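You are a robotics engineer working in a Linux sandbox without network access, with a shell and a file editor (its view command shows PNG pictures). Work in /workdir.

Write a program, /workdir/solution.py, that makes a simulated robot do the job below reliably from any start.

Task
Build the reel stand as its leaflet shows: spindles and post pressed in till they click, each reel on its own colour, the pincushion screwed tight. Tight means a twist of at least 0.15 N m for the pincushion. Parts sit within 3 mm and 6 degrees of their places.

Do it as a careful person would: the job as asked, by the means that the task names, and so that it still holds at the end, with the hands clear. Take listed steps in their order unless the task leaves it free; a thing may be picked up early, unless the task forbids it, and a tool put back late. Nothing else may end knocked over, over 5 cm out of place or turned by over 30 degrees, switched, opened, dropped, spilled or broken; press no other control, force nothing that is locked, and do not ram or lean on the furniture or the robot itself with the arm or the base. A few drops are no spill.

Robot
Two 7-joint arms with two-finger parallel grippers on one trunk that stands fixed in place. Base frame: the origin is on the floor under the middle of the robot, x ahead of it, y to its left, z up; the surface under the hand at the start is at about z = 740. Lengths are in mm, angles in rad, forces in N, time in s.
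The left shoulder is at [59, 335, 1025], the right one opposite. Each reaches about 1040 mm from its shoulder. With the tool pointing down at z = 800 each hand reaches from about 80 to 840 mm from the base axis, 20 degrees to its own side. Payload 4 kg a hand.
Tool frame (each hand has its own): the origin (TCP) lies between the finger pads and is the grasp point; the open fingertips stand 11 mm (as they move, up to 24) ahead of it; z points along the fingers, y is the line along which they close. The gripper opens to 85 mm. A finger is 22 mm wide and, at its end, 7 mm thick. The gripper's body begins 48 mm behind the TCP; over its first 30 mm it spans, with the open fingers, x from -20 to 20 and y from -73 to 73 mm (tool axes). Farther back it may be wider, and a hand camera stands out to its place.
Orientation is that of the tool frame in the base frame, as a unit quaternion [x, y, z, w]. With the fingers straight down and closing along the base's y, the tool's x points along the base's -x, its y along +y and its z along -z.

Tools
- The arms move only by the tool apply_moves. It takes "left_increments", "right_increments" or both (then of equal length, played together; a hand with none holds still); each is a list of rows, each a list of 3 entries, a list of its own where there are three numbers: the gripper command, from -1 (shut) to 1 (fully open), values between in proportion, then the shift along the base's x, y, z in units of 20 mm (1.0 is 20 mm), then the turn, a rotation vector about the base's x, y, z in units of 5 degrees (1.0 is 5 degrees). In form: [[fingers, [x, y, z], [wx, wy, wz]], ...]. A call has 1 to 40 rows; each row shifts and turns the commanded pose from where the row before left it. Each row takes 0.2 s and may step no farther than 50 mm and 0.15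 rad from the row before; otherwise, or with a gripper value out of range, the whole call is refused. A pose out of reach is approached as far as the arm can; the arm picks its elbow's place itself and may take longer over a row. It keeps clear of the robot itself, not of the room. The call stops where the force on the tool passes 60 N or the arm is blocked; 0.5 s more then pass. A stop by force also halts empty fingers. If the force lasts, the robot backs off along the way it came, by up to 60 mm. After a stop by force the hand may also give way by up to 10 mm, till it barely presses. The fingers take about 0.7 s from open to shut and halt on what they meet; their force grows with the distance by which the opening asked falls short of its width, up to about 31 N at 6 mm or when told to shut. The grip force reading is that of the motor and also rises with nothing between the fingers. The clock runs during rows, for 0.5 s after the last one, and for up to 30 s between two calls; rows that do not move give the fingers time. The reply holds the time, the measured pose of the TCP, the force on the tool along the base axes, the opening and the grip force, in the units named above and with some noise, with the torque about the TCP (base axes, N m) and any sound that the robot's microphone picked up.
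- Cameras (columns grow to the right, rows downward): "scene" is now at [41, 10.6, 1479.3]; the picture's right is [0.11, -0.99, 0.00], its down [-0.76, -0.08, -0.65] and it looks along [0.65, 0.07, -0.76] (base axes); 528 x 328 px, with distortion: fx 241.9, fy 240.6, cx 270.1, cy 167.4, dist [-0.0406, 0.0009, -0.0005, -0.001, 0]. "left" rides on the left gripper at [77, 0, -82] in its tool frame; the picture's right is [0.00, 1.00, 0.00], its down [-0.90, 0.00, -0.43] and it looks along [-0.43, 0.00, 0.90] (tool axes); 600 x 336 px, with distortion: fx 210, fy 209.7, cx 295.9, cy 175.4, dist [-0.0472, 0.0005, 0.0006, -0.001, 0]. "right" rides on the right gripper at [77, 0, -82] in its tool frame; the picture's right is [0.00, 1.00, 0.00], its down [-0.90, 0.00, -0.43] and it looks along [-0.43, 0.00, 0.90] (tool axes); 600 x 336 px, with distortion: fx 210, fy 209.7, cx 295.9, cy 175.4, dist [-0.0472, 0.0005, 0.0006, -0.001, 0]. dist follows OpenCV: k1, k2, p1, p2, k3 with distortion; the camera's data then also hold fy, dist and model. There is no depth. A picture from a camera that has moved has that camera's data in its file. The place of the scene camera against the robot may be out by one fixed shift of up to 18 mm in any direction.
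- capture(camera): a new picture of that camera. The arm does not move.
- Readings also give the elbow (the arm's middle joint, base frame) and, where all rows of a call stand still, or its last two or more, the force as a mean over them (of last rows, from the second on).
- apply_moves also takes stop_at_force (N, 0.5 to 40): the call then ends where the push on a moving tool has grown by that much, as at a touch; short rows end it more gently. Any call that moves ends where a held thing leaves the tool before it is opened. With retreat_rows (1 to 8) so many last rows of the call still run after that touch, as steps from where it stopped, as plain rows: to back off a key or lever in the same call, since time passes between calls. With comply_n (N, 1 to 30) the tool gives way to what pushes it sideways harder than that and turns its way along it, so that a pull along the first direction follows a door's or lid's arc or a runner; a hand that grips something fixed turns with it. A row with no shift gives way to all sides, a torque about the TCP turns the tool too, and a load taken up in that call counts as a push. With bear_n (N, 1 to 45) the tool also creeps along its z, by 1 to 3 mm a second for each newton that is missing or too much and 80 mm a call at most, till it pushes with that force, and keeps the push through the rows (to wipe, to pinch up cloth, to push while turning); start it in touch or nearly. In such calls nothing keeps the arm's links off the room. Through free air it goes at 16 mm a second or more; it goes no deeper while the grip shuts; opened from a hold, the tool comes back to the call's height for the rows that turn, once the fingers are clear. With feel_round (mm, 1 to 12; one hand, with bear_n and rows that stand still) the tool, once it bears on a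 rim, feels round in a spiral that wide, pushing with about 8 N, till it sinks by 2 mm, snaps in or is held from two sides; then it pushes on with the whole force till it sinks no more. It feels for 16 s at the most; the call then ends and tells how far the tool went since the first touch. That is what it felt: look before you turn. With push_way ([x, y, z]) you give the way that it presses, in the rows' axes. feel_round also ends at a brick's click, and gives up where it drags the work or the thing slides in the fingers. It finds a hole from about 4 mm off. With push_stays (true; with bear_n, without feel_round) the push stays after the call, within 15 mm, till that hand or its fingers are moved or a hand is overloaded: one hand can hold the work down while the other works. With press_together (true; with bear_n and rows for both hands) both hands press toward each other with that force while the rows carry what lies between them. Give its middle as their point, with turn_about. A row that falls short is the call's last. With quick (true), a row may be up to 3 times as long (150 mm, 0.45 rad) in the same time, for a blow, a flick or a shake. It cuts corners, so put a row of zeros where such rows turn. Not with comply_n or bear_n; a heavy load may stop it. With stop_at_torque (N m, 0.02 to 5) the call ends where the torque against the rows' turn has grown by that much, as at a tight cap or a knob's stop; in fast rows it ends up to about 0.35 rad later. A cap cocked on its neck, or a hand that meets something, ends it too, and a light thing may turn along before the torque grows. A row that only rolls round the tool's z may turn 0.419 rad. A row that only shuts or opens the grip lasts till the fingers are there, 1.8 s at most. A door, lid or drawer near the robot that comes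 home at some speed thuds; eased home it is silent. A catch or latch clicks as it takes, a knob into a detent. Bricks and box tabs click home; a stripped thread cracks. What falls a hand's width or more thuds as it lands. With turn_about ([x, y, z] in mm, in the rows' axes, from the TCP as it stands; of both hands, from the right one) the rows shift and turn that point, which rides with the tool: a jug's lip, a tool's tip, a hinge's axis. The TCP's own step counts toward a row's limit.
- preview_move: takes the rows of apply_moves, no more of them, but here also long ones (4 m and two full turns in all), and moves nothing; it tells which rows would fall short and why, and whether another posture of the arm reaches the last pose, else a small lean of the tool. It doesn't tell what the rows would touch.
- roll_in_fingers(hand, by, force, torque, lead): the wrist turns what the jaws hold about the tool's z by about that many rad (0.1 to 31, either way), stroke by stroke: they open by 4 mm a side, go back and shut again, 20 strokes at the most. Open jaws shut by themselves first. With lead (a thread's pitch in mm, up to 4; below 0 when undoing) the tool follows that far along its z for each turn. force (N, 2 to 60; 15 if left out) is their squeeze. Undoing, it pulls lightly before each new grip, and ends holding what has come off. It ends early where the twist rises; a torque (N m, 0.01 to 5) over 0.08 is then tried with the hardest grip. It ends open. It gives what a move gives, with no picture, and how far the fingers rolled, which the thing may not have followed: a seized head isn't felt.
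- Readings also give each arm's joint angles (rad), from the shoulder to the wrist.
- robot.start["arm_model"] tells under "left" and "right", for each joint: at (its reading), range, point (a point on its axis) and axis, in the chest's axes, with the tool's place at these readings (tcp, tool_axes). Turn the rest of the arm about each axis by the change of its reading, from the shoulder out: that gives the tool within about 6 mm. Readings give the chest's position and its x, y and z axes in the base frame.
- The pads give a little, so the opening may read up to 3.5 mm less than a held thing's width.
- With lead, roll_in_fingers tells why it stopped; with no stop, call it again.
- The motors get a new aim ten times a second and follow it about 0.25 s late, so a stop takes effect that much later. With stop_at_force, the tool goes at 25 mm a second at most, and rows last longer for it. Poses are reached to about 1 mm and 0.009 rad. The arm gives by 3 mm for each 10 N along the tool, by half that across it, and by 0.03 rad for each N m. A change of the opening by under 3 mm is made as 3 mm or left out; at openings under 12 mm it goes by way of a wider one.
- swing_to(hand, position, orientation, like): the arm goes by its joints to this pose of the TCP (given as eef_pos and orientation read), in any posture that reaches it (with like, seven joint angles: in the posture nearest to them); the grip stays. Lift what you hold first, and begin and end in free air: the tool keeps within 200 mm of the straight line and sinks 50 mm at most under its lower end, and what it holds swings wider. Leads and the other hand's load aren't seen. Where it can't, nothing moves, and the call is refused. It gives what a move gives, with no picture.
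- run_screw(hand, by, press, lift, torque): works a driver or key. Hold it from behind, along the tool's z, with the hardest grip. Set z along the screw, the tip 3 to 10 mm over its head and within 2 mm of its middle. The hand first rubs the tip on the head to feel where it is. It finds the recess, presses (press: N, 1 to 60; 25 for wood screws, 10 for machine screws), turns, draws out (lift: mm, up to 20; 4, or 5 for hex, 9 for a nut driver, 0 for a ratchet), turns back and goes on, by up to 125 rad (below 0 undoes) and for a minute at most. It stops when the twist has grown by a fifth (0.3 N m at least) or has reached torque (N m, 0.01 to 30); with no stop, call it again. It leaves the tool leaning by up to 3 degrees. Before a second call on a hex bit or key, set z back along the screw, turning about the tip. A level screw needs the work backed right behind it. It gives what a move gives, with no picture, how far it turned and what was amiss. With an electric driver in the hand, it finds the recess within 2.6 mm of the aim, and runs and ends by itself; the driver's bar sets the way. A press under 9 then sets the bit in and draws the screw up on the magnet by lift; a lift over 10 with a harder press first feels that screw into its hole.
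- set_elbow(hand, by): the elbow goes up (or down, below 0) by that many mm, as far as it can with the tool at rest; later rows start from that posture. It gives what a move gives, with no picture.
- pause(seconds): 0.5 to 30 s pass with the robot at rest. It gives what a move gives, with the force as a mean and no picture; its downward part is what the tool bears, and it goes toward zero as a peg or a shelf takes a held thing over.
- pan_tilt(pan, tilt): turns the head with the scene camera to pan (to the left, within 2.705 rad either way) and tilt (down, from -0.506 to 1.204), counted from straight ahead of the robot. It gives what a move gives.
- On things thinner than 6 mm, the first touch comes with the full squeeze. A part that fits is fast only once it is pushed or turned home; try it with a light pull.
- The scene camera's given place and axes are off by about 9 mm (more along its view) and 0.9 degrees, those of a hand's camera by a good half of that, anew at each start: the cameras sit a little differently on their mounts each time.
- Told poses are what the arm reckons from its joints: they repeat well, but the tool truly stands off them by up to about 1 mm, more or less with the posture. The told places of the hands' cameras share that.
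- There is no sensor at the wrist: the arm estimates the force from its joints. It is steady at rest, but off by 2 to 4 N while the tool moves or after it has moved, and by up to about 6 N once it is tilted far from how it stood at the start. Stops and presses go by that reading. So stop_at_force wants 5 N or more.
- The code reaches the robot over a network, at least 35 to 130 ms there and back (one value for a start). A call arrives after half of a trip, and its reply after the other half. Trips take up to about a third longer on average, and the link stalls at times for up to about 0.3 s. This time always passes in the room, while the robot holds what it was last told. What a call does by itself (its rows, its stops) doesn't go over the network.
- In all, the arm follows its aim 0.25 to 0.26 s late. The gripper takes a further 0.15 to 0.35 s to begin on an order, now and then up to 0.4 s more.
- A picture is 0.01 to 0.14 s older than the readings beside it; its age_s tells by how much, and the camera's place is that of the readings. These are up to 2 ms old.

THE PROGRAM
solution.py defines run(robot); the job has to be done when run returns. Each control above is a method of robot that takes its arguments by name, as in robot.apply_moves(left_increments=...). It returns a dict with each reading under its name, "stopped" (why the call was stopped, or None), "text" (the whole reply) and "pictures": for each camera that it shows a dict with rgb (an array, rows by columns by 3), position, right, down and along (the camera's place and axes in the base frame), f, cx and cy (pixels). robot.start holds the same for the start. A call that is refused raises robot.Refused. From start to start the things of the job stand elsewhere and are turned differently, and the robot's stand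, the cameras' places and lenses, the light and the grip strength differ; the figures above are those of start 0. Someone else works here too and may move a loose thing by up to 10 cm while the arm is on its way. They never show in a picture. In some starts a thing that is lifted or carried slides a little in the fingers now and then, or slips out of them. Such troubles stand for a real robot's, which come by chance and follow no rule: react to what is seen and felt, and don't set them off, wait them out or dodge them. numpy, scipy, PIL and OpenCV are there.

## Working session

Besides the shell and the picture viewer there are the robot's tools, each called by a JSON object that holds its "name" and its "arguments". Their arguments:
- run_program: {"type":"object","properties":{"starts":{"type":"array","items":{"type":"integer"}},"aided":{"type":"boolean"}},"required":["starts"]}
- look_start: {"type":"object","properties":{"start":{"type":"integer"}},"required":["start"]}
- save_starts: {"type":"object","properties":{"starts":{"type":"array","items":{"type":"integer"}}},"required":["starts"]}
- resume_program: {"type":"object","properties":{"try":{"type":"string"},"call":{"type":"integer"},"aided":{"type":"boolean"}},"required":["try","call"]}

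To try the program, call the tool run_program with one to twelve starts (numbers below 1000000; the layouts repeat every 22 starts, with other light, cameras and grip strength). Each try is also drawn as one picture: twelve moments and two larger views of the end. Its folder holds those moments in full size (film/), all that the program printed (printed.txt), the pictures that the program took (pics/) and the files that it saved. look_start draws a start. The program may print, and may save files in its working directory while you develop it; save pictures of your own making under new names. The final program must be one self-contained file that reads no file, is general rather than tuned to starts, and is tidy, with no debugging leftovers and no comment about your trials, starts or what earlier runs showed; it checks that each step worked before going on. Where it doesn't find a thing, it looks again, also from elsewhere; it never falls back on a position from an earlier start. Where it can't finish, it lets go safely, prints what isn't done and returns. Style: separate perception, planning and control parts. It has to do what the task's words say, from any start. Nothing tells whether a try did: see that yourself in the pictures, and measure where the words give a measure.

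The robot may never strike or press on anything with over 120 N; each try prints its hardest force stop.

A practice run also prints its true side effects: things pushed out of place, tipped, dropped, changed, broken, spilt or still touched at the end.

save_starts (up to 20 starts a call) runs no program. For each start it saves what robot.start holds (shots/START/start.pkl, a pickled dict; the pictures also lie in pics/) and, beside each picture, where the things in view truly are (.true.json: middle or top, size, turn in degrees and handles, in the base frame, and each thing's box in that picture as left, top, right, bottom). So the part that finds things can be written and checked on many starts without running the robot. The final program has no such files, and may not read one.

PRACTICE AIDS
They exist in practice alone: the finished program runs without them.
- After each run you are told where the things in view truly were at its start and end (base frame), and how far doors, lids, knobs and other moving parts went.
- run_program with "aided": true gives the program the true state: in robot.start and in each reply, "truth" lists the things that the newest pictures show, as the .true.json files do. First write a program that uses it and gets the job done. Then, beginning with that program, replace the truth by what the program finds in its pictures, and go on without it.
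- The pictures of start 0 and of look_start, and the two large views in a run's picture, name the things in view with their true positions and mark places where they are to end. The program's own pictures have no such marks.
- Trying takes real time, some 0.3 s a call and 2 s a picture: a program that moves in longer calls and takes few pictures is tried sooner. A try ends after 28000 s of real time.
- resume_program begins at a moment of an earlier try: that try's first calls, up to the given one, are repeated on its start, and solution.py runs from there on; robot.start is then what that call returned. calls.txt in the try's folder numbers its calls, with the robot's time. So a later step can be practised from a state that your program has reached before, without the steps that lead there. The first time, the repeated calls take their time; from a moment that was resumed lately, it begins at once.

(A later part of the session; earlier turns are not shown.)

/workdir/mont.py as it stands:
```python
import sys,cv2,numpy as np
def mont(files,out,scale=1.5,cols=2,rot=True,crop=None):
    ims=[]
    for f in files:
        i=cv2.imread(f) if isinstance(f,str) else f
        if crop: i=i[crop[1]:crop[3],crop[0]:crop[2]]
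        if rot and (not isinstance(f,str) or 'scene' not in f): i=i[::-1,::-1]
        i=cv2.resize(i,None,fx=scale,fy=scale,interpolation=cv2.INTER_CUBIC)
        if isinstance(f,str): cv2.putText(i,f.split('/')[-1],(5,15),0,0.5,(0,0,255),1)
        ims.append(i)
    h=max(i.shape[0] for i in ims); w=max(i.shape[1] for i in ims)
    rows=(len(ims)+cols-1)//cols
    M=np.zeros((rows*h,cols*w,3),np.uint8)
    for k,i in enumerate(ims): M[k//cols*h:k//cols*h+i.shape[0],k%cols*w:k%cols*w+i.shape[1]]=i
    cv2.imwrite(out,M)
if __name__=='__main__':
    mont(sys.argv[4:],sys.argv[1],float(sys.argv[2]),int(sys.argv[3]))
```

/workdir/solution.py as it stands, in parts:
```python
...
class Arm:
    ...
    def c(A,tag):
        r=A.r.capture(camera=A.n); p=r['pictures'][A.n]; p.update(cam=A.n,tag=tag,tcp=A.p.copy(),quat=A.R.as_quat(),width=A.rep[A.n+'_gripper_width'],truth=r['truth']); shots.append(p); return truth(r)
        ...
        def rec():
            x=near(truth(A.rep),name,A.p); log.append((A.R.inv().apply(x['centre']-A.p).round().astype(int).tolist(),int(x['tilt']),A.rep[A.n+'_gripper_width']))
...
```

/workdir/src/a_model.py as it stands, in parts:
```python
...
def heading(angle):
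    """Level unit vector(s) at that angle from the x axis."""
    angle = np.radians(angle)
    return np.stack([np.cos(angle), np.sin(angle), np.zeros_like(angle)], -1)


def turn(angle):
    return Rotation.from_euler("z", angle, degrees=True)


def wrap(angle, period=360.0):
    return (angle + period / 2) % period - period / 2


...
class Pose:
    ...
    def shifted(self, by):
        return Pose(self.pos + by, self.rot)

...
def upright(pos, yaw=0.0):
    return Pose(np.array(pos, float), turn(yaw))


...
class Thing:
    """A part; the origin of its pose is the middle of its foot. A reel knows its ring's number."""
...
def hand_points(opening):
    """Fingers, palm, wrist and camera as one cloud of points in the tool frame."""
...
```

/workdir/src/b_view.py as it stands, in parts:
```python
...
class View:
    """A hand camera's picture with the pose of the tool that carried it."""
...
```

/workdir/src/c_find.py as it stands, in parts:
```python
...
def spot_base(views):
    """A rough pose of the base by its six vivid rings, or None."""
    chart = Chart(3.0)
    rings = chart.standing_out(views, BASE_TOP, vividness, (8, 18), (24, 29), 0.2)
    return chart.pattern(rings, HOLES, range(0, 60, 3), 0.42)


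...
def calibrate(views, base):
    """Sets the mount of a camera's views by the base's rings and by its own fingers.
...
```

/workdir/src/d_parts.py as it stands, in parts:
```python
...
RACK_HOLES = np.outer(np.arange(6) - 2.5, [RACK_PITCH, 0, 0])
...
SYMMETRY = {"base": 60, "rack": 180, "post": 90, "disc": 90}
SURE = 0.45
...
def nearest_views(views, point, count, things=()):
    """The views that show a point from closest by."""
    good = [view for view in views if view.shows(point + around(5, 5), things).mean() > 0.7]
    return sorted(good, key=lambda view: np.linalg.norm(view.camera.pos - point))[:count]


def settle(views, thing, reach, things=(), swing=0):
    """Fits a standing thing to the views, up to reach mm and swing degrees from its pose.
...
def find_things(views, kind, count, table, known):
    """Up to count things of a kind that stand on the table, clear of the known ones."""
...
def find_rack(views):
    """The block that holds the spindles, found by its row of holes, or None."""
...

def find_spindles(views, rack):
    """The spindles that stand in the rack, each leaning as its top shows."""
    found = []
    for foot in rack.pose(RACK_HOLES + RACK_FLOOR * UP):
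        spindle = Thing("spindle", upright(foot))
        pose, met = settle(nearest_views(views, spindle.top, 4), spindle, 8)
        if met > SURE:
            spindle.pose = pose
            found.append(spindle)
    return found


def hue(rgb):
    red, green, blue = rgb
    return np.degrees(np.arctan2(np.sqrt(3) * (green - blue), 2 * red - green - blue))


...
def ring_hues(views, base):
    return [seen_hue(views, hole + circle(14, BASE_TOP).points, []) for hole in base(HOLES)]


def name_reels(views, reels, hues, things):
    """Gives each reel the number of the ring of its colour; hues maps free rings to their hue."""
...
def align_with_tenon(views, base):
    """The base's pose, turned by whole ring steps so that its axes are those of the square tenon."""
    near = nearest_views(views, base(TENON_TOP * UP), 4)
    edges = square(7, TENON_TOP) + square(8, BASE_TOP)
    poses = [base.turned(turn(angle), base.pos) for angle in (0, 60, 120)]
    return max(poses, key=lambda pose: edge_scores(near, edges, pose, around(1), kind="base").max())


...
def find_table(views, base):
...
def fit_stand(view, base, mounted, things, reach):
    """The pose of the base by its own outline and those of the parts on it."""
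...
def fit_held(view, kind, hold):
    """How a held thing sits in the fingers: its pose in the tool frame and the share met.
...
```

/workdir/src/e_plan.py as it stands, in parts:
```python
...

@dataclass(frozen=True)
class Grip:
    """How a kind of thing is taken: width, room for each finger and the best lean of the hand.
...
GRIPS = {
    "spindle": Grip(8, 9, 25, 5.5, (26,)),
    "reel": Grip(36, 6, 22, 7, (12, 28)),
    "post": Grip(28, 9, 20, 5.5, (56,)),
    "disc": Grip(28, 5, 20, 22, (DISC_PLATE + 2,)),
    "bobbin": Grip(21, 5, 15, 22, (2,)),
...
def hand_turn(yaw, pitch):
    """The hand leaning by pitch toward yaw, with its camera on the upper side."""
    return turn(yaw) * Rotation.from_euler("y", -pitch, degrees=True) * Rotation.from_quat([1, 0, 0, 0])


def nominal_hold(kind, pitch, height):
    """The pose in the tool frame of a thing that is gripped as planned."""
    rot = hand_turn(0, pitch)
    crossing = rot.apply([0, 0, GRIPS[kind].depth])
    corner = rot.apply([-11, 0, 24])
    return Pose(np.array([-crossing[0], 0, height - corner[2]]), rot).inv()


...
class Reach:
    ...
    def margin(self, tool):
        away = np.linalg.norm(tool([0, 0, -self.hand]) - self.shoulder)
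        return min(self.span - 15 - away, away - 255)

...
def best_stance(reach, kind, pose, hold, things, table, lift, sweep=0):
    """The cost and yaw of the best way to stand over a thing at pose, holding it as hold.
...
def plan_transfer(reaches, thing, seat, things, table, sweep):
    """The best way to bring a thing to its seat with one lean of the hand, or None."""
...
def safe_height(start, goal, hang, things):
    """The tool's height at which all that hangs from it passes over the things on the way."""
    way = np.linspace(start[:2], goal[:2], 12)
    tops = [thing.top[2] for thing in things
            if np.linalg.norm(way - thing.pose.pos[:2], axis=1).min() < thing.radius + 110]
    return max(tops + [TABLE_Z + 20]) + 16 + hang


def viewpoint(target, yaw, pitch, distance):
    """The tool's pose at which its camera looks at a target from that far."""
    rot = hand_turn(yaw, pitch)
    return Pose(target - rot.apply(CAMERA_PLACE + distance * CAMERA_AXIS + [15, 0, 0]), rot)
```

```bash
cd /workdir && python - <<'E'
s=open('src/d_parts.py').read()
i=s.index('def find_spindles'); j=s.index('def hue(rgb)')
s=s[:i]+'''def settle_spindle(view, spindle, reach):
    """The pose of a spindle in the rack, leaning in its hole as its top shows, and the share met."""
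    standing = Thing("spindle", upright(spindle.pose.pos))
    pose, met = settle([view], standing, reach)
    hole = standing.pose(10 * UP)
    axis = pose(SPINDLE_LENGTH * UP) - hole
    lean = Rotation.from_rotvec(np.cross(UP, axis / np.linalg.norm(axis)))
    return standing.pose.turned(lean, hole), met


'''+s[j:]
open('src/d_parts.py','w').write(s)
E
cat > src/f_arm.py <<'E'
# ======================================================================================
# Control: one arm
# ======================================================================================

POSTURE = [0.0, 0.5, 0.0, 1.8, 0.0, 0.45, 0.0]
TOUCH = 6.0


class Trouble(Exception):
    """A step didn't go as planned."""


class Arm:
    def __init__(self, robot, side):
        self.robot, self.side = robot, side
        self.sign = 1 if side == "left" else -1
        self.mount = np.zeros(6)
        self.fingers = 1.0
        self.held = None
        self.parked = False
        self.read(robot.start)
        model = robot.start["arm_model"][side]
        joints = np.array(model["point"], float)
        shoulder = robot.start["chest position"] + joints[1] @ np.array(robot.start["chest axes"])
        links = np.linalg.norm(np.diff([*joints[1:6:2], model["tcp"]], axis=0), axis=1)
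        self.reach = Reach(shoulder, links[0] + links[1], links[2])

    def read(self, reply):
        self.pose = Pose(np.array(reply[f"{self.side}_eef_pos"], float),
                         Rotation.from_quat(reply[f"{self.side}_orientation"]))
        self.opening = float(np.clip(reply[f"{self.side}_gripper_width"], 0, 85))
        self.force = np.array(reply[f"{self.side}_ft_force"], float)
        self.stopped = reply["stopped"]
        self.clicked = any(sound in reply["text"] for sound in ("snap", "click"))

    def look(self):
        picture = self.robot.capture(camera=self.side)["pictures"][self.side]
        return View(picture, self.pose, self.opening, self.mount)

    def follow(self, poses, **options):
        """Goes through the poses, one row each, and makes sure that a held thing came along."""
        rows = [[self.fingers, ((b.pos - a.pos) / 20).tolist(),
                 (np.degrees((b.rot * a.rot.inv()).as_rotvec()) / 5).tolist()]
                for a, b in zip([self.pose] + poses, poses)]
        clicked = False
        for first in range(0, len(rows), 40):
            self.read(self.robot.apply_moves(**{f"{self.side}_increments": rows[first:first + 40]},
                                             **options))
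            clicked |= self.clicked
            if self.stopped:
                break
        self.clicked, self.parked = clicked, False
        if self.held and not self.holds(self.held.kind):
            raise Trouble(f"the {self.held.kind} has left the fingers")

    def holds(self, kind):
        return abs(self.opening - GRIPS[kind].width) < 4

    def line_to(self, goal, pace):
        shift, swing = goal.pos - self.pose.pos, (goal.rot * self.pose.rot.inv()).as_rotvec()
        count = int(np.ceil(max(np.linalg.norm(shift) / pace, np.linalg.norm(swing) / 0.12, 1)))
        return [Pose(self.pose.pos + part * shift, Rotation.from_rotvec(part * swing) * self.pose.rot)
                for part in np.arange(1, count + 1) / count]

    def off(self, goal):
        """How far the tool is from a pose, counting a degree as a millimetre."""
        return max(np.linalg.norm(goal.pos - self.pose.pos),
                   np.degrees((goal.rot * self.pose.rot.inv()).magnitude()))

    def move(self, goal, pace=40.0, within=3.0):
        """Goes straight to a pose through free air."""
        for _ in range(3):
            if self.off(goal) < min(within, 1.0):
                break
            self.follow(self.line_to(goal, pace))
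            if self.stopped:
                raise Trouble(f"the {self.side} arm was stopped: {self.stopped}")
            if self.off(goal) < within:
                break
        if self.off(goal) > 3.0:
            raise Trouble(f"the {self.side} arm fell short by {self.off(goal):.0f} mm")

    def swing(self, goal):
        """Goes to a pose by the joints, which also gives the arm its usual posture."""
        self.read(self.robot.swing_to(hand=self.side, position=goal.pos.tolist(),
                                      orientation=goal.rot.as_quat().tolist(), like=POSTURE))
        self.parked = False

    def feel_to(self, goal, pace, force=TOUCH):
        """Goes straight toward a pose till the push grows by force; tells whether it did."""
        self.follow(self.line_to(goal, pace), stop_at_force=force)
        return bool(self.stopped)

    def rise(self, height, pace=30.0):
        """Goes straight up to that height, or as near to it as the arm reaches."""
        for up in np.arange(height - self.pose.pos[2], 1, -10):
            if self.reach.margin(self.pose.shifted(up * UP)) > -10:
                self.move(self.pose.shifted(up * UP), pace)
                break

    def set_opening(self, opening):
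        self.held = None
        self.fingers = float(np.clip(opening / 42.5 - 1, -1, 1))
        self.follow([self.pose])


E
cat > src/g_job.py <<'E'
# ======================================================================================
# Control: the job
# ======================================================================================

STOCK = {"disc": 1, "cushion": 1, "reel": 6, "bobbin": 4, "post": 1}
ENGAGED = {"spindle": BASE_TOP - HOLE_FLOOR, "reel": HOLE_FLOOR + SPINDLE_LENGTH - BASE_TOP,
           "post": TENON_TOP - BASE_TOP, "disc": POST_NECK - POST_SHOULDER,
           "bobbin": DISC_HEIGHT - DISC_PLATE, "cushion": 6.0}
CUSHION_SEAT = 140.3
THREAD_LEAD = 1.25
SWEEP = 40.0
NUDGES = [(0, 0), (0, 0), (1.3, 0), (-1.3, 0), (0, 1.3), (0, -1.3)]


@dataclass
class Slot:
    """A place on the stand for a kind of thing, given relative to the thing that carries it."""
    kind: str
    carrier: Thing
    offset: np.ndarray
    ring: int = -1

    @property
    def seat(self):
        return upright(self.carrier.pose(self.offset), self.carrier.pose.yaw)


class Builder:
    def __init__(self, robot):
        self.robot = robot
        self.arms = {side: Arm(robot, side) for side in ("left", "right")}
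        self.arm = self.arms["left"]
        self.base = self.rack = self.table = self.hues = None
        self.loose, self.mounted = [], []

    @property
    def things(self):
        return [thing for thing in [self.base, self.rack] + self.loose + self.mounted if thing]

    # ---- getting about -----------------------------------------------------------------

    def hang(self, arm, tool=None):
        """How far the fingers and what they hold reach below the tool's origin."""
        tool = tool or arm.pose
        below = tool.pos[2] - tool(hand_points(0))[:, 2].min()
        return max(below, tool.pos[2] - (tool * arm.held.pose).pos[2] + 4) if arm.held else below

    def travel(self, arm, goal):
        """Goes up, across over everything on the way, and down to the goal."""
        hang = max(self.hang(arm), self.hang(arm, goal))
        height = safe_height(arm.pose.pos, goal.pos, hang, self.things)
        arm.rise(height)
        over = goal.shifted(max(0, height - goal.pos[2]) * UP)
        try:
            arm.move(over)
        except Trouble:
            if arm.stopped or (arm.held and not arm.holds(arm.held.kind)):
                raise
            arm.move(arm.pose.shifted(self.inward(arm, 60) + 70 * UP))
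            arm.swing(over.shifted(self.inward(arm, 60) + 70 * UP))
            arm.move(over)
        arm.move(goal, pace=25)

    @staticmethod
    def inward(arm, distance):
        return -distance * heading(arm.reach.bearing(arm.pose.pos))

    def park(self, arm):
        if not arm.parked:
            self.travel(arm, Pose(np.array([540, arm.sign * 440, TABLE_Z + 250]), hand_turn(0, 15)))
            arm.parked = True

    def use(self, side):
        """Gives one arm the room, with the other out of its way."""
        self.park(self.arms["right" if side == "left" else "left"])
        self.arm = self.arms[side]
        return self.arm

    # ---- looking round -----------------------------------------------------------------

    def sweep_views(self, arm, shift=0.0):
        """Pictures of the arm's half of the table from three places."""
        views = []
        for x, y, yaw in ((610, 350, 0), (710, 320, 0), (640, 160, -15)):
            self.travel(arm, Pose(np.array([x - abs(shift), arm.sign * y + shift, TABLE_Z + 245]),
                                  hand_turn(arm.sign * yaw, 25)))
            views.append(arm.look())
        return views

    def base_views(self, arm, base, yaws):
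        views = []
        for yaw in yaws:
            bearing = arm.reach.bearing(base.pos)
            self.travel(arm, viewpoint(base(BASE_TOP * UP), bearing + yaw, 30, 290))
            views.append(arm.look())
        return views

    def calibrated_views(self, arm):
        """Sets the mount of the arm's camera; gives the views taken for that and the base's pose."""
        views = []
        for shift, yaws in ((0, (-35, 35)), (-70, (-20, 20)), (70, (-50, 0))):
            views += self.sweep_views(arm, shift)
            base = spot_base(views)
            if base is not None:
                views += self.base_views(arm, base, yaws)
                arm.mount, base, error = calibrate(views, base)
                if error < 0.3:
                    return views, base
        raise Trouble(f"the {arm.side} camera doesn't find the base")

    def survey(self):
        for arm in self.arms.values():
            arm.swing(Pose(np.array([610, arm.sign * 350, TABLE_Z + 245]), hand_turn(0, 25)))
        views = []
        for side in ("right", "left"):
            self.arm = self.arms[side]
            own, base = self.calibrated_views(self.arm)
            views += own
            if side == "right":
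                self.park(self.arm)
        self.base = Thing("base", align_with_tenon(views, base))
        self.table = find_table(views, self.base.pose)
        self.hues = ring_hues(views, self.base.pose)
        self.take_stock(views)

    def take_stock(self, views):
        """Finds all that is still to be mounted."""
        self.rack = find_rack(views) or self.rack
        self.loose = []
        if self.rack and not self.count("spindle") == 6:
            feet = self.rack.pose(RACK_HOLES + RACK_FLOOR * UP)
            spindles = [Thing("spindle", upright(foot)) for foot in feet]
            ranked = sorted(spindles, key=lambda s: -settle(nearest_views(views, s.top, 4), s, 6)[1])
            self.loose += ranked[:6 - self.count("spindle")]
        for kind, count in STOCK.items():
            if count > self.count(kind):
                self.loose += find_things(views, kind, count - self.count(kind), self.table, self.things)
        filled = {part.ring for part in self.mounted if part.kind == "reel"}
        reels = [thing for thing in self.loose if thing.kind == "reel"]
        if reels:
            free = {ring: hue for ring, hue in enumerate(self.hues) if ring not in filled}
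            name_reels(views, reels, free, self.things)

    def count(self, kind):
        return sum(part.kind == kind for part in self.mounted)

    def look_again(self, shift):
        """Looks over the whole table anew, for things that aren't where they were."""
        views = []
        for side in sorted(self.arms, key=lambda side: side == self.arm.side):
            views += self.sweep_views(self.use(side), shift)
        self.take_stock(views)

    def track_stand(self, view):
        """Brings the poses of the base and of all on it up to date."""
        held = [Thing(self.arm.held.kind, view.tool * self.arm.held.pose)] if self.arm.held else []
        pose, met = fit_stand(view, self.base, self.mounted, self.things + held, 5)
        if met < SURE:
            raise Trouble("the stand isn't where it was")
        self.move_stand(pose)

    def move_stand(self, pose):
        change = pose * self.base.pose.inv()
        for thing in [self.base] + self.mounted:
            thing.pose = change * thing.pose

    # ---- taking a thing ----------------------------------------------------------------

    def confirm(self, arm, thing, reach):
        """Measures a thing from close by, and tells how far it stands from where it was thought."""
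        view, before = arm.look(), thing.top
        if thing.kind == "spindle":
            pose, met = settle_spindle(view, thing, reach)
        else:
            pose, met = settle([view], thing, reach, self.things)
        if met < (0.3 if thing.kind == "post" else SURE):
            raise Trouble(f"the {thing.kind} isn't where it was")
        thing.pose = pose
        return np.linalg.norm(thing.top - before)

    def take(self, thing, slot):
        grip = GRIPS[thing.kind]
        reaches = {side: arm.reach for side, arm in self.arms.items()}
        plan = plan_transfer(reaches, thing, slot.seat, self.things, self.table,
                             SWEEP if thing.kind == "cushion" else 0)
        if plan is None:
            raise Trouble(f"no arm reaches the {thing.kind}")
        arm = self.use(plan.side)
        pads = (plan.hold.inv())(PAD_MIDDLE)[2]

        def grasp():
            yaw = plan.yaw + (wrap(thing.pose.yaw - plan.yaw, 90) if thing.kind in SYMMETRY else 0)
            return upright(thing.pose(pads * UP) - pads * UP, yaw) * plan.hold.inv()

        above = max(thing.top[2] + 14 - (grasp().pos[2] - self.hang(arm, grasp())), 30) * UP
        arm.fingers = (grip.width + 2 * grip.room) / 42.5 - 1
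        self.travel(arm, grasp().shifted(above))
        self.confirm(arm, thing, 9)
        arm.move(grasp().shifted(above), within=1.0)
        if arm.feel_to(grasp(), 5) and arm.off(grasp()) > 2.5 and arm.feel_to(grasp(), 3):
            raise Trouble(f"the fingers met something beside the {thing.kind}")
        if self.confirm(arm, thing, 4) > 3:
            raise Trouble(f"the {thing.kind} has moved")
        arm.move(grasp(), within=0.8)
        arm.set_opening(0)
        if not arm.holds(thing.kind):
            raise Trouble(f"the fingers missed the {thing.kind}")
        self.loose.remove(thing)
        arm.held = replace(thing, pose=centred_hold(arm.pose, thing.pose, pads))
        arm.taken_at = arm.pose
        arm.rise(arm.pose.pos[2] + 26, pace=9)
        return arm

    # ---- putting it on the stand -------------------------------------------------------

    def aim(self, arm, slot, yaw, nudge):
        """Looks at the held thing and its seat from just above; gives the tool's seated pose."""
        part = arm.held

        def seated():
            turned = wrap(slot.seat.yaw - yaw, 90) if part.kind in SYMMETRY else 0
            return upright(slot.seat.pos, yaw + turned) * part.pose.inv()

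        lift = ENGAGED[part.kind] + (26 if part.kind == "disc" else 14)
        back = -16 * heading(yaw) if part.kind == "spindle" else 0
        self.travel(arm, seated().shifted(lift * UP + back))
        view = arm.look()
        hold, met = fit_held(view, part.kind, part.pose)
        if met > 0.3:
            part.pose = hold
        self.track_stand(view)
        if part.kind == "bobbin":
            pose, met = settle([view], slot.carrier, 2, self.things + [Thing("bobbin", view.tool * part.pose)])
            if met > SURE:
                slot.carrier.pose = pose
        return seated().shifted(turn(yaw).apply([*nudge, 0]))

    def start_on_seat(self, arm, slot, yaw):
        """Brings the held thing onto its peg or into its hole; gives the tool's seated pose."""
        depth = ENGAGED[slot.kind]
        for nudge in NUDGES:
            seated = self.aim(arm, slot, yaw, nudge)
            if slot.kind == "disc":
                arm.move(seated.shifted((depth + 17) * UP), pace=10, within=0.6)
                arm.feel_to(seated.shifted((depth + 3) * UP), 3)
            else:
                arm.move(seated.shifted((depth + 3) * UP), pace=10, within=0.35)
            goal = max(depth - 9, -4 if slot.kind == "cushion" else 0)
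            arm.feel_to(seated.shifted(goal * UP), 1.5)
            left = arm.pose.pos[2] - seated.pos[2]
            if left < (depth + 1.5 if slot.kind == "cushion" else depth - 4):
                return seated
            arm.rise(seated.pos[2] + depth + 10, pace=10)
        raise Trouble(f"the {slot.kind} doesn't go onto its seat")

    def press_home(self, arm, seated):
        """Presses a push fit in till it clicks; tells whether it did."""
        for force in (16, 22):
            start, travel = arm.pose, arm.pose.pos[2] - seated.pos[2] + force / 1.1
            if not arm.feel_to(start.shifted(-travel * UP), 2, force):
                clicked = arm.clicked
                arm.follow([arm.pose.shifted((travel - start.pos[2] + arm.pose.pos[2]) * UP)])
                return clicked
            if arm.clicked:
                return True
        return False

    def slide_home(self, arm, seated):
        for force in (TOUCH, 9):
            if arm.pose.pos[2] - seated.pos[2] > 1.5:
                arm.feel_to(seated.shifted(-0.5 * UP), 4, force)

    def screw_home(self, arm, seated, yaw):
        """Turns the cushion down its thread, stroke by stroke, till it is tight."""
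        hold, kind = arm.held.pose, arm.held.kind
        foot = np.array([*(seated * hold).pos[:2], (arm.pose * hold).pos[2]])
        for _ in range(36):
            angles = np.linspace(0, 2 * SWEEP, 17)[1:]
            before = arm.pose.yaw
            arm.follow([upright(foot - (min(angle / 5, 2.5) + angle / 360 * THREAD_LEAD) * UP, yaw - angle)
                        * hold.inv() for angle in angles], stop_at_torque=0.25)
            if arm.stopped:
                return True
            foot = foot - wrap(before - arm.pose.yaw) / 360 * THREAD_LEAD * UP
            part = arm.held
            arm.set_opening(GRIPS[kind].width + 9)
            arm.follow([upright(foot, yaw - angle) * hold.inv() for angle in angles[-2::-1]]
                       + [upright(foot, yaw) * hold.inv()])
            arm.move(upright(foot, yaw) * hold.inv(), within=0.8)
            arm.set_opening(0)
            arm.held = part
        return False

    def put(self, arm, slot):
        part = arm.held
        sweep = SWEEP if part.kind == "cushion" else 0
        _, yaw = best_stance(arm.reach, part.kind, slot.seat, part.pose, self.things, self.table, 60, sweep)
        seated = self.start_on_seat(arm, slot, yaw + sweep)
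        if part.kind in ("spindle", "post"):
            done = arm.clicked or self.press_home(arm, seated)
        elif part.kind == "cushion":
            done = self.screw_home(arm, seated, yaw + sweep)
        else:
            done = self.slide_home(arm, seated) is None
        arm.set_opening(GRIPS[part.kind].width + 2 * GRIPS[part.kind].room)
        part.pose = upright(slot.seat.pos, (seated * part.pose).yaw)
        self.mounted.append(part)
        arm.rise(part.top[2] + self.hang(arm) + 35, pace=15)
        view = arm.look()
        self.track_stand(view)
        pose, met = settle([view], part, 3, self.things)
        print(part.kind, "done" if done else "NOT DONE", np.round(pose.pos - part.pose.pos, 1), round(met, 2))
        if met > SURE:
            part.pose = pose
        return part

    def fill(self, slot):
        for attempt in range(4):
            fitting = [thing for thing in self.loose if thing.kind == slot.kind
                       and (slot.kind != "reel" or thing.ring == slot.ring)]
            try:
                if not fitting:
                    raise Trouble(f"no {slot.kind} is in sight")
                return self.put(self.take(min(fitting, key=lambda thing: thing.pose.pos[0]), slot), slot)
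            except Trouble as trouble:
                print(trouble)
                arm = self.arm
                if arm.held and arm.holds(arm.held.kind):
                    self.travel(arm, arm.taken_at.shifted(26 * UP))
                    arm.feel_to(arm.taken_at, 2)
                arm.set_opening(GRIPS[slot.kind].width + 2 * GRIPS[slot.kind].room)
                self.look_again((0, -60, 60, 0)[attempt])
        print(f"gave up on {slot.kind}")

    def build(self):
        self.survey()
        far_first = np.argsort(-self.base.pose(HOLES)[:, 0])
        spindles = {k: self.fill(Slot("spindle", self.base, HOLES[k] + HOLE_FLOOR * UP)) for k in far_first}
        for k in far_first:
            if spindles[k]:
                self.fill(Slot("reel", spindles[k], (BASE_TOP - HOLE_FLOOR) * UP, k))
        post = self.fill(Slot("post", self.base, BASE_TOP * UP))
        disc = self.fill(Slot("disc", post, POST_SHOULDER * UP))
        for k in np.argsort(-disc.pose(PINS)[:, 0]):
            self.fill(Slot("bobbin", disc, PINS[k] + DISC_PLATE * UP))
        self.fill(Slot("cushion", post, (CUSHION_SEAT - BASE_TOP) * UP))
        for arm in self.arms.values():
            self.park(arm)


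def run(robot):
    Builder(robot).build()
E
python - <<'E'
s=open('/workdir/src/e_plan.py').read()
s=s.replace('''@dataclass(frozen=True)
class Reach:''','''def centred_hold(tool, pose, pads):
    """The pose in the tool frame of a thing once the fingers have shut on it, pads mm up its axis."""
    local = tool.inv() * pose
    axis = local.rot.apply(UP)
    rot = hand_turn(0, np.degrees(np.arctan2(axis[0], -axis[2]))).inv()
    return Pose(local(pads * UP) * [1, 0, 1] - rot.apply(pads * UP), rot)


@dataclass(frozen=True)
class Reach:''')
open('/workdir/src/e_plan.py','w').write(s)
E
cat > rec.py <<'E'


# ---- development recorder ----
import pickle as _pk, traceback as _tb, sys as _sys
_run = run
class _Rec:
    def __init__(s, r):
        s._r = r; s.start = r.start; s.Refused = r.Refused; s.log = [('start', {}, dict(r.start), '')]
    def __getattr__(s, name):
        def call(**kw):
            where = '>'.join(f.name for f in _tb.extract_stack()[:-1] if f.name not in ('run', 'build', '<module>') and 'solution' in f.filename)
            try: rep = getattr(s._r, name)(**kw)
            except s.Refused as e:
                s.log.append((name, kw, {'refused': str(e)}, where)); raise
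            s.log.append((name, kw, dict(rep), where)); return rep
        return call
def run(robot):
    r = _Rec(robot)
    try: _run(r)
    except Exception: print(_tb.format_exc()[-700:])
    finally:
        for e in r.log:
            if 'pictures' in e[2]:
                e[2]['pictures'] = {c: {**p, 'rgb': cv2.imencode('.png', np.ascontiguousarray(p['rgb']))[1]} for c, p in e[2]['pictures'].items()}
        _pk.dump(r.log, open('log.pkl', 'wb'))
E
cat > build.sh <<'E'
#!/bin/bash
cd /workdir; cat src/[a-z]_*.py > solution.py; [ "$1" = final ] || cat rec.py >> solution.py; python -c "import solution" && wc -l solution.py
E
chmod +x build.sh; ./build.sh; python - <<'E'
exec(open('/workdir/dev.py').read())
h=nominal_hold('spindle',25,26); print(h.pos, h.inv().pos, h.rot.apply(UP)); t=upright([600,300,746],20)*h.inv(); c=centred_hold(t,upright([600,300,746],20),45); print(c.pos,c.rot.apply(UP),c.rot.apply([1,0,0]),h.rot.apply([1,0,0]))
for k,g in GRIPS.items(): print(k,nominal_hold(k,g.pitch,g.heights[0]).inv().pos)
E
```

```text
1381 solution.py
[-20.04  -0.    48.47] [-2.32 -0.   52.4 ] [ 0.42  0.   -0.91]
[-20.04   0.    48.47] [ 0.42  0.   -0.91] [0.91 0.   0.42] [0.91 0.   0.42]
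spindle [-2.32 -0.   52.4 ]
reel [-2.62 -0.   38.37]
post [-1.88 -0.   82.31]
disc [-7.52 -0.   36.31]
bobbin [-5.69 -0.   28.03]
cushion [-5.47 -0.   31.31]
```

{"name": "run_program", "arguments": {"starts": [0,1,2,3]}}

```text
start 0: the program ran to its end; ended at 717 s after 548 calls; force stops 0; side effects: none; picture: runs/013_start0/film.png
truly, at the start (base frame, mm): reel stand base middle [714.0, 2.0, 758.0], turned -97.0 degrees; red cotton reel middle [730.0, 418.0, 763.0], turned 61.0 degrees; orange cotton reel middle [625.0, 213.0, 763.0], turned -164.0 degrees; yellow cotton reel middle [786.0, 221.0, 763.0], turned 83.0 degrees; green cotton reel middle [592.0, 404.0, 763.0], turned 150.0 degrees; blue cotton reel middle [544.0, 16.0, 763.0], turned -12.0 degrees; purple cotton reel middle [546.0, 228.0, 763.0], turned 125.0 degrees; bobbin disc middle [666.0, -214.0, 752.0], turned 122.0 degrees; bobbin middle [673.0, -348.0, 746.0], turned -139.0 degrees; bobbin middle [546.0, -139.0, 746.0], turned 64.0 degrees; bobbin middle [784.0, -243.0, 746.0], turned -34.0 degrees; bobbin middle [554.0, -372.0, 746.0], turned -103.0 degrees; spindle middle [578.0, 307.0, 783.0], turned -83.0 degrees; spindle middle [618.0, 312.0, 783.0], turned -83.0 degrees; spindle middle [658.0, 316.0, 783.0], turned -83.0 degrees; spindle middle [698.0, 321.0, 783.0], turned -83.0 degrees
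truly, at the end (base frame, mm): reel stand base middle [715.0, 3.0, 758.0], turned -99.0 degrees; red cotton reel middle [655.0, 52.0, 785.0], turned 27.0 degrees; orange cotton reel middle [728.0, 80.0, 785.0], turned -173.0 degrees; yellow cotton reel middle [788.0, 30.0, 785.0], turned 68.0 degrees; green cotton reel middle [775.0, -47.0, 785.0], turned 111.0 degrees; blue cotton reel middle [702.0, -74.0, 785.0], turned -12.0 degrees; purple cotton reel middle [642.0, -25.0, 785.0], turned 106.0 degrees; bobbin disc middle [715.0, 3.0, 869.0], turned 82.0 degrees; bobbin middle [709.0, -34.0, 871.0], turned -82.0 degrees; bobbin middle [752.0, -2.0, 871.0], turned 49.0 degrees; bobbin middle [677.0, 9.0, 871.0], turned -23.0 degrees; bobbin middle [719.0, 41.0, 871.0], turned -40.0 degrees; spindle middle [787.0, 31.0, 786.0], turned -103.0 degrees; spindle middle [775.0, -46.0, 786.0], turned -109.0 degrees; spindle middle [727.0, 80.0, 786.0], turned -98.0 degrees; spindle middle [702.0, -74.0, 786.0], turned -114.0 degrees
spindle done [ 0.5 -0.5  0. ] 0.94
spindle done [ 0.3 -0.4  0. ] 1.0
spindle done [-0.  -0.3  0. ] 1.0
spindle done [-0.  -0.3  0. ] 1.0
spindle done [ 0.3 -0.2  0. ] 1.0
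spindle done [-0.2 -0.4  0. ] 1.0
reel done [-0.5 -0.3  0. ] 0.94
reel done [ 0.1 -0.6  0. ] 0.98
reel done [0.1 0.  0. ] 1.0
reel done [-0.1 -0.2  0. ] 1.0
reel done [0.  0.1 0. ] 1.0
reel done [ 0.1 -0.2  0. ] 0.98
post done [-0.4 -0.1  0. ] 0.88
disc done [-0.3  0.1  0. ] 0.82
bobbin done [-0.4  0.5  0. ] 0.8
bobbin done [-0.5 -0.7  0. ] 0.77
bobbin done [-0.6 -0.5  0. ] 0.75
bobbin done [-0.7 -0.4  0. ] 0.86
the cushion isn't where it was
the cushion isn't where it was
the cushion isn't where it was
the cushion isn't where it was
gave up on cushion

start 1: the program ran to its end; ended at 786 s after 612 calls; force stops 0; side effects: none; picture: runs/013_start1/film.png
truly, at the start (base frame, mm): reel stand base middle [700.0, 0.0, 758.0], turned -90.0 degrees; red cotton reel middle [659.0, 289.0, 763.0], turned 42.0 degrees; orange cotton reel middle [757.0, 171.0, 763.0], turned 98.0 degrees; yellow cotton reel middle [572.0, 290.0, 763.0], turned -67.0 degrees; green cotton reel middle [556.0, 76.0, 763.0], turned -171.0 degrees; blue cotton reel middle [727.0, 267.0, 763.0], turned -147.0 degrees; purple cotton reel middle [589.0, 212.0, 763.0], turned -155.0 degrees; bobbin disc middle [618.0, -287.0, 752.0], turned 83.0 degrees; bobbin middle [692.0, -382.0, 746.0], turned 41.0 degrees; bobbin middle [659.0, -168.0, 746.0], turned 75.0 degrees; bobbin middle [763.0, -205.0, 746.0], turned -56.0 degrees; bobbin middle [552.0, -134.0, 746.0], turned 122.0 degrees; spindle middle [595.0, 391.0, 783.0], turned -88.0 degrees; spindle middle [635.0, 392.0, 783.0], turned -88.0 degrees; spindle middle [675.0, 393.0, 783.0], turned -88.0 degrees; spindle middle [715.0, 394.0, 783.0], turned -88.0 degrees
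truly, at the end (base frame, mm): reel stand base middle [701.0, -1.0, 758.0], turned -91.0 degrees; red cotton reel middle [635.0, 39.0, 785.0], turned 18.0 degrees; orange cotton reel middle [703.0, 78.0, 785.0], turned 90.0 degrees; yellow cotton reel middle [769.0, 36.0, 785.0], turned -86.0 degrees; green cotton reel middle [767.0, -42.0, 785.0], turned -168.0 degrees; blue cotton reel middle [699.0, -78.0, 785.0], turned -174.0 degrees; purple cotton reel middle [633.0, -38.0, 785.0], turned -175.0 degrees; bobbin disc middle [683.0, -260.0, 752.0], turned 81.0 degrees; bobbin middle [692.0, -382.0, 746.0], turned 41.0 degrees; bobbin middle [659.0, -168.0, 746.0], turned 75.0 degrees; bobbin middle [763.0, -205.0, 746.0], turned -56.0 degrees; bobbin middle [552.0, -134.0, 746.0], turned 122.0 degrees; spindle middle [768.0, -41.0, 786.0], turned -124.0 degrees; spindle middle [769.0, 37.0, 786.0], turned -118.0 degrees; spindle middle [700.0, -79.0, 786.0], turned -128.0 degrees; spindle middle [702.0, 77.0, 786.0], turned -117.0 degrees
spindle done [ 0.3 -0.4  0. ] 1.0
spindle done [ 0.5 -0.5  0. ] 1.0
spindle done [ 0.2 -0.3  0. ] 1.0
spindle done [ 0.2 -0.3  0. ] 1.0
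spindle done [-0.  -0.2  0. ] 1.0
spindle done [ 0.3 -0.2  0. ] 1.0
reel done [-0.1 -0.1  0. ] 0.98
reel done [-0.1  0.2  0. ] 0.96
reel done [-0.1  0.3  0. ] 1.0
reel done [0.  0.4 0. ] 0.98
reel done [0.3 0.1 0. ] 1.0
reel done [ 0.  -0.2  0. ] 0.96
post done [-0.2 -0.3  0. ] 0.87
the stand isn't where it was
the disc isn't where it was
the stand isn't where it was
the stand isn't where it was
gave up on disc
Traceback (most recent call last):
  File "solution.py", line 1375, in run
    try: _run(r)
         ~~~~^^^
  File "solution.py", line 1356, in run
    Builder(robot).build()
    ~~~~~~~~~~~~~~~~~~~~^^
  File "solution.py", line 1348, in build
    for k in np.argsort(-disc.pose(PINS)[:, 0]):
                         ^^^^^^^^^
AttributeError: 'NoneType' object has no attribute 'pose'

start 2: the program ran to its end; ended at 752 s after 543 calls; force stops 0; side effects: none; picture: runs/013_start2/film.png
truly, at the start (base frame, mm): reel stand base middle [704.0, -73.0, 758.0], turned 94.0 degrees; red cotton reel middle [755.0, 160.0, 763.0], turned -174.0 degrees; orange cotton reel middle [586.0, 85.0, 763.0], turned -59.0 degrees; yellow cotton reel middle [686.0, 125.0, 763.0], turned -143.0 degrees; green cotton reel middle [549.0, -13.0, 763.0], turned 75.0 degrees; blue cotton reel middle [582.0, 163.0, 763.0], turned -117.0 degrees; purple cotton reel middle [793.0, 78.0, 763.0], turned 3.0 degrees; bobbin disc middle [592.0, -278.0, 752.0], turned -97.0 degrees; bobbin middle [562.0, -388.0, 746.0], turned 145.0 degrees; bobbin middle [736.0, -247.0, 746.0], turned -102.0 degrees; bobbin middle [787.0, -391.0, 746.0], turned 44.0 degrees; bobbin middle [808.0, -266.0, 746.0], turned -175.0 degrees; spindle middle [557.0, 278.0, 783.0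], turned -97.0 degrees; spindle middle [596.0, 272.0, 783.0], turned -97.0 degrees; spindle middle [636.0, 267.0, 783.0], turned -97.0 degrees; spindle middle [676.0, 262.0, 783.0], turned -97.0 degrees
truly, at the end (base frame, mm): reel stand base middle [703.0, -71.0, 758.0], turned 95.0 degrees; red cotton reel middle [774.0, -105.0, 785.0], turned 167.0 degrees; orange cotton reel middle [710.0, -149.0, 785.0], turned -69.0 degrees; yellow cotton reel middle [640.0, -116.0, 785.0], turned -170.0 degrees; green cotton reel middle [634.0, -38.0, 785.0], turned 70.0 degrees; blue cotton reel middle [697.0, 6.0, 785.0], turned -128.0 degrees; purple cotton reel middle [767.0, -28.0, 785.0], turned -4.0 degrees; bobbin disc middle [703.0, -71.0, 869.0], turned -84.0 degrees; bobbin middle [741.0, -68.0, 871.0], turned 173.0 degrees; bobbin middle [708.0, -109.0, 871.0], turned -39.0 degrees; bobbin middle [700.0, -34.0, 871.0], turned 123.0 degrees; bobbin middle [666.0, -75.0, 871.0], turned -157.0 degrees; spindle middle [774.0, -105.0, 786.0], turned -122.0 degrees; spindle middle [768.0, -27.0, 786.0], turned -118.0 degrees; spindle middle [710.0, -149.0, 786.0], turned -128.0 degrees; spindle middle [697.0, 6.0, 786.0], turned -118.0 degrees
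spindle done [-0.1 -0.1  0. ] 0.88
spindle done [-0.7 -1.2  0. ] 0.81
spindle done [ 0.3 -0.4  0. ] 0.94
spindle done [ 0.6 -0.5  0. ] 0.94
spindle done [ 0.  -0.4  0. ] 0.88
spindle done [ 1.  -0.3  0. ] 0.99
reel done [ 0.2 -0.2  0. ] 0.98
reel done [0.1 0.4 0. ] 0.91
reel done [0.1 0.  0. ] 0.96
reel done [-0.2 -0.3  0. ] 0.98
the reel isn't where it was
reel done [0.7 0.4 0. ] 0.93
reel done [-0.2  0.1  0. ] 0.96
post done [-0.3 -0.3  0. ] 0.82
the stand isn't where it was
disc done [0.  0.1 0. ] 0.83
bobbin done [-0.5  0.4  0. ] 0.9
bobbin done [ 0.7 -0.2  0. ] 0.81
bobbin done [-0.1 -0.7  0. ] 0.76
bobbin done [0.2 0.3 0. ] 0.8
cushion done [-0.4 -1.1  0. ] 1.0

start 3: the program ran to its end; ended at 846 s after 645 calls; force stops 0; side effects: none; picture: runs/013_start3/film.png
truly, at the start (base frame, mm): reel stand base middle [706.0, -1.0, 758.0], turned -87.0 degrees; red cotton reel middle [556.0, 93.0, 763.0], turned -137.0 degrees; orange cotton reel middle [544.0, 12.0, 763.0], turned -141.0 degrees; yellow cotton reel middle [660.0, 419.0, 763.0], turned -44.0 degrees; green cotton reel middle [650.0, 185.0, 763.0], turned 5.0 degrees; blue cotton reel middle [727.0, 175.0, 763.0], turned -78.0 degrees; purple cotton reel middle [647.0, 267.0, 763.0], turned -144.0 degrees; bobbin disc middle [603.0, -255.0, 752.0], turned -83.0 degrees; bobbin middle [699.0, -309.0, 746.0], turned 120.0 degrees; bobbin middle [730.0, -169.0, 746.0], turned 3.0 degrees; bobbin middle [549.0, -150.0, 746.0], turned 83.0 degrees; bobbin middle [761.0, -261.0, 746.0], turned -100.0 degrees; spindle middle [590.0, 352.0, 783.0], turned -92.0 degrees; spindle middle [630.0, 350.0, 783.0], turned -92.0 degrees; spindle middle [670.0, 349.0, 783.0], turned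 -92.0 degrees; spindle middle [710.0, 347.0, 783.0], turned -92.0 degrees
truly, at the end (base frame, mm): reel stand base middle [707.0, -1.0, 758.0], turned -88.0 degrees; red cotton reel middle [638.0, 35.0, 785.0], turned -137.0 degrees; orange cotton reel middle [704.0, 77.0, 785.0], turned -128.0 degrees; yellow cotton reel middle [773.0, 40.0, 785.0], turned -73.0 degrees; green cotton reel middle [776.0, -37.0, 785.0], turned -10.0 degrees; blue cotton reel middle [710.0, -79.0, 785.0], turned -97.0 degrees; purple cotton reel middle [641.0, -42.0, 785.0], turned -170.0 degrees; bobbin disc middle [707.0, -1.0, 869.0], turned -89.0 degrees; bobbin middle [706.0, 37.0, 871.0], turned 57.0 degrees; bobbin middle [744.0, 0.0, 871.0], turned 87.0 degrees; bobbin middle [668.0, -1.0, 871.0], turned -76.0 degrees; spindle middle [776.0, -37.0, 786.0], turned -123.0 degrees; spindle middle [773.0, 41.0, 786.0], turned -118.0 degrees; spindle middle [710.0, -79.0, 786.0], turned -127.0 degrees; spindle middle [703.0, 77.0, 786.0], turned -116.0 degrees; spindle middle [641.0, -42.0, 786.0], turned -127.0 degrees
spindle done [ 0.2 -0.2  0. ] 1.0
spindle done [ 0.7 -0.3  0. ] 0.88
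spindle done [-0.  -0.2  0. ] 1.0
spindle done [ 0.  -0.2  0. ] 1.0
spindle done [ 0.1 -0.3  0. ] 1.0
spindle done [ 0.  -0.2  0. ] 1.0
reel done [0.2 0.1 0. ] 0.96
reel done [-0.1 -0.3  0. ] 0.94
reel done [0.2 0.1 0. ] 0.96
reel done [ 0.3 -0.   0. ] 0.98
the reel isn't where it was
reel done [-0.  0.  0.] 1.0
the reel doesn't go onto its seat
reel done [-0.2 -0.4  0. ] 0.98
post done [-0.6 -0.2  0. ] 0.87
disc done [-0.3  0.1  0. ] 0.83
bobbin done [-0.2  0.1  0. ] 0.77
bobbin done [-0.5  0.1  0. ] 0.9
bobbin done [ 1.6 -0.8  0. ] 0.88
bobbin done [-0.4  0.3  0. ] 0.91
cushion done [-0.6 -1.2  0. ] 1.0
```

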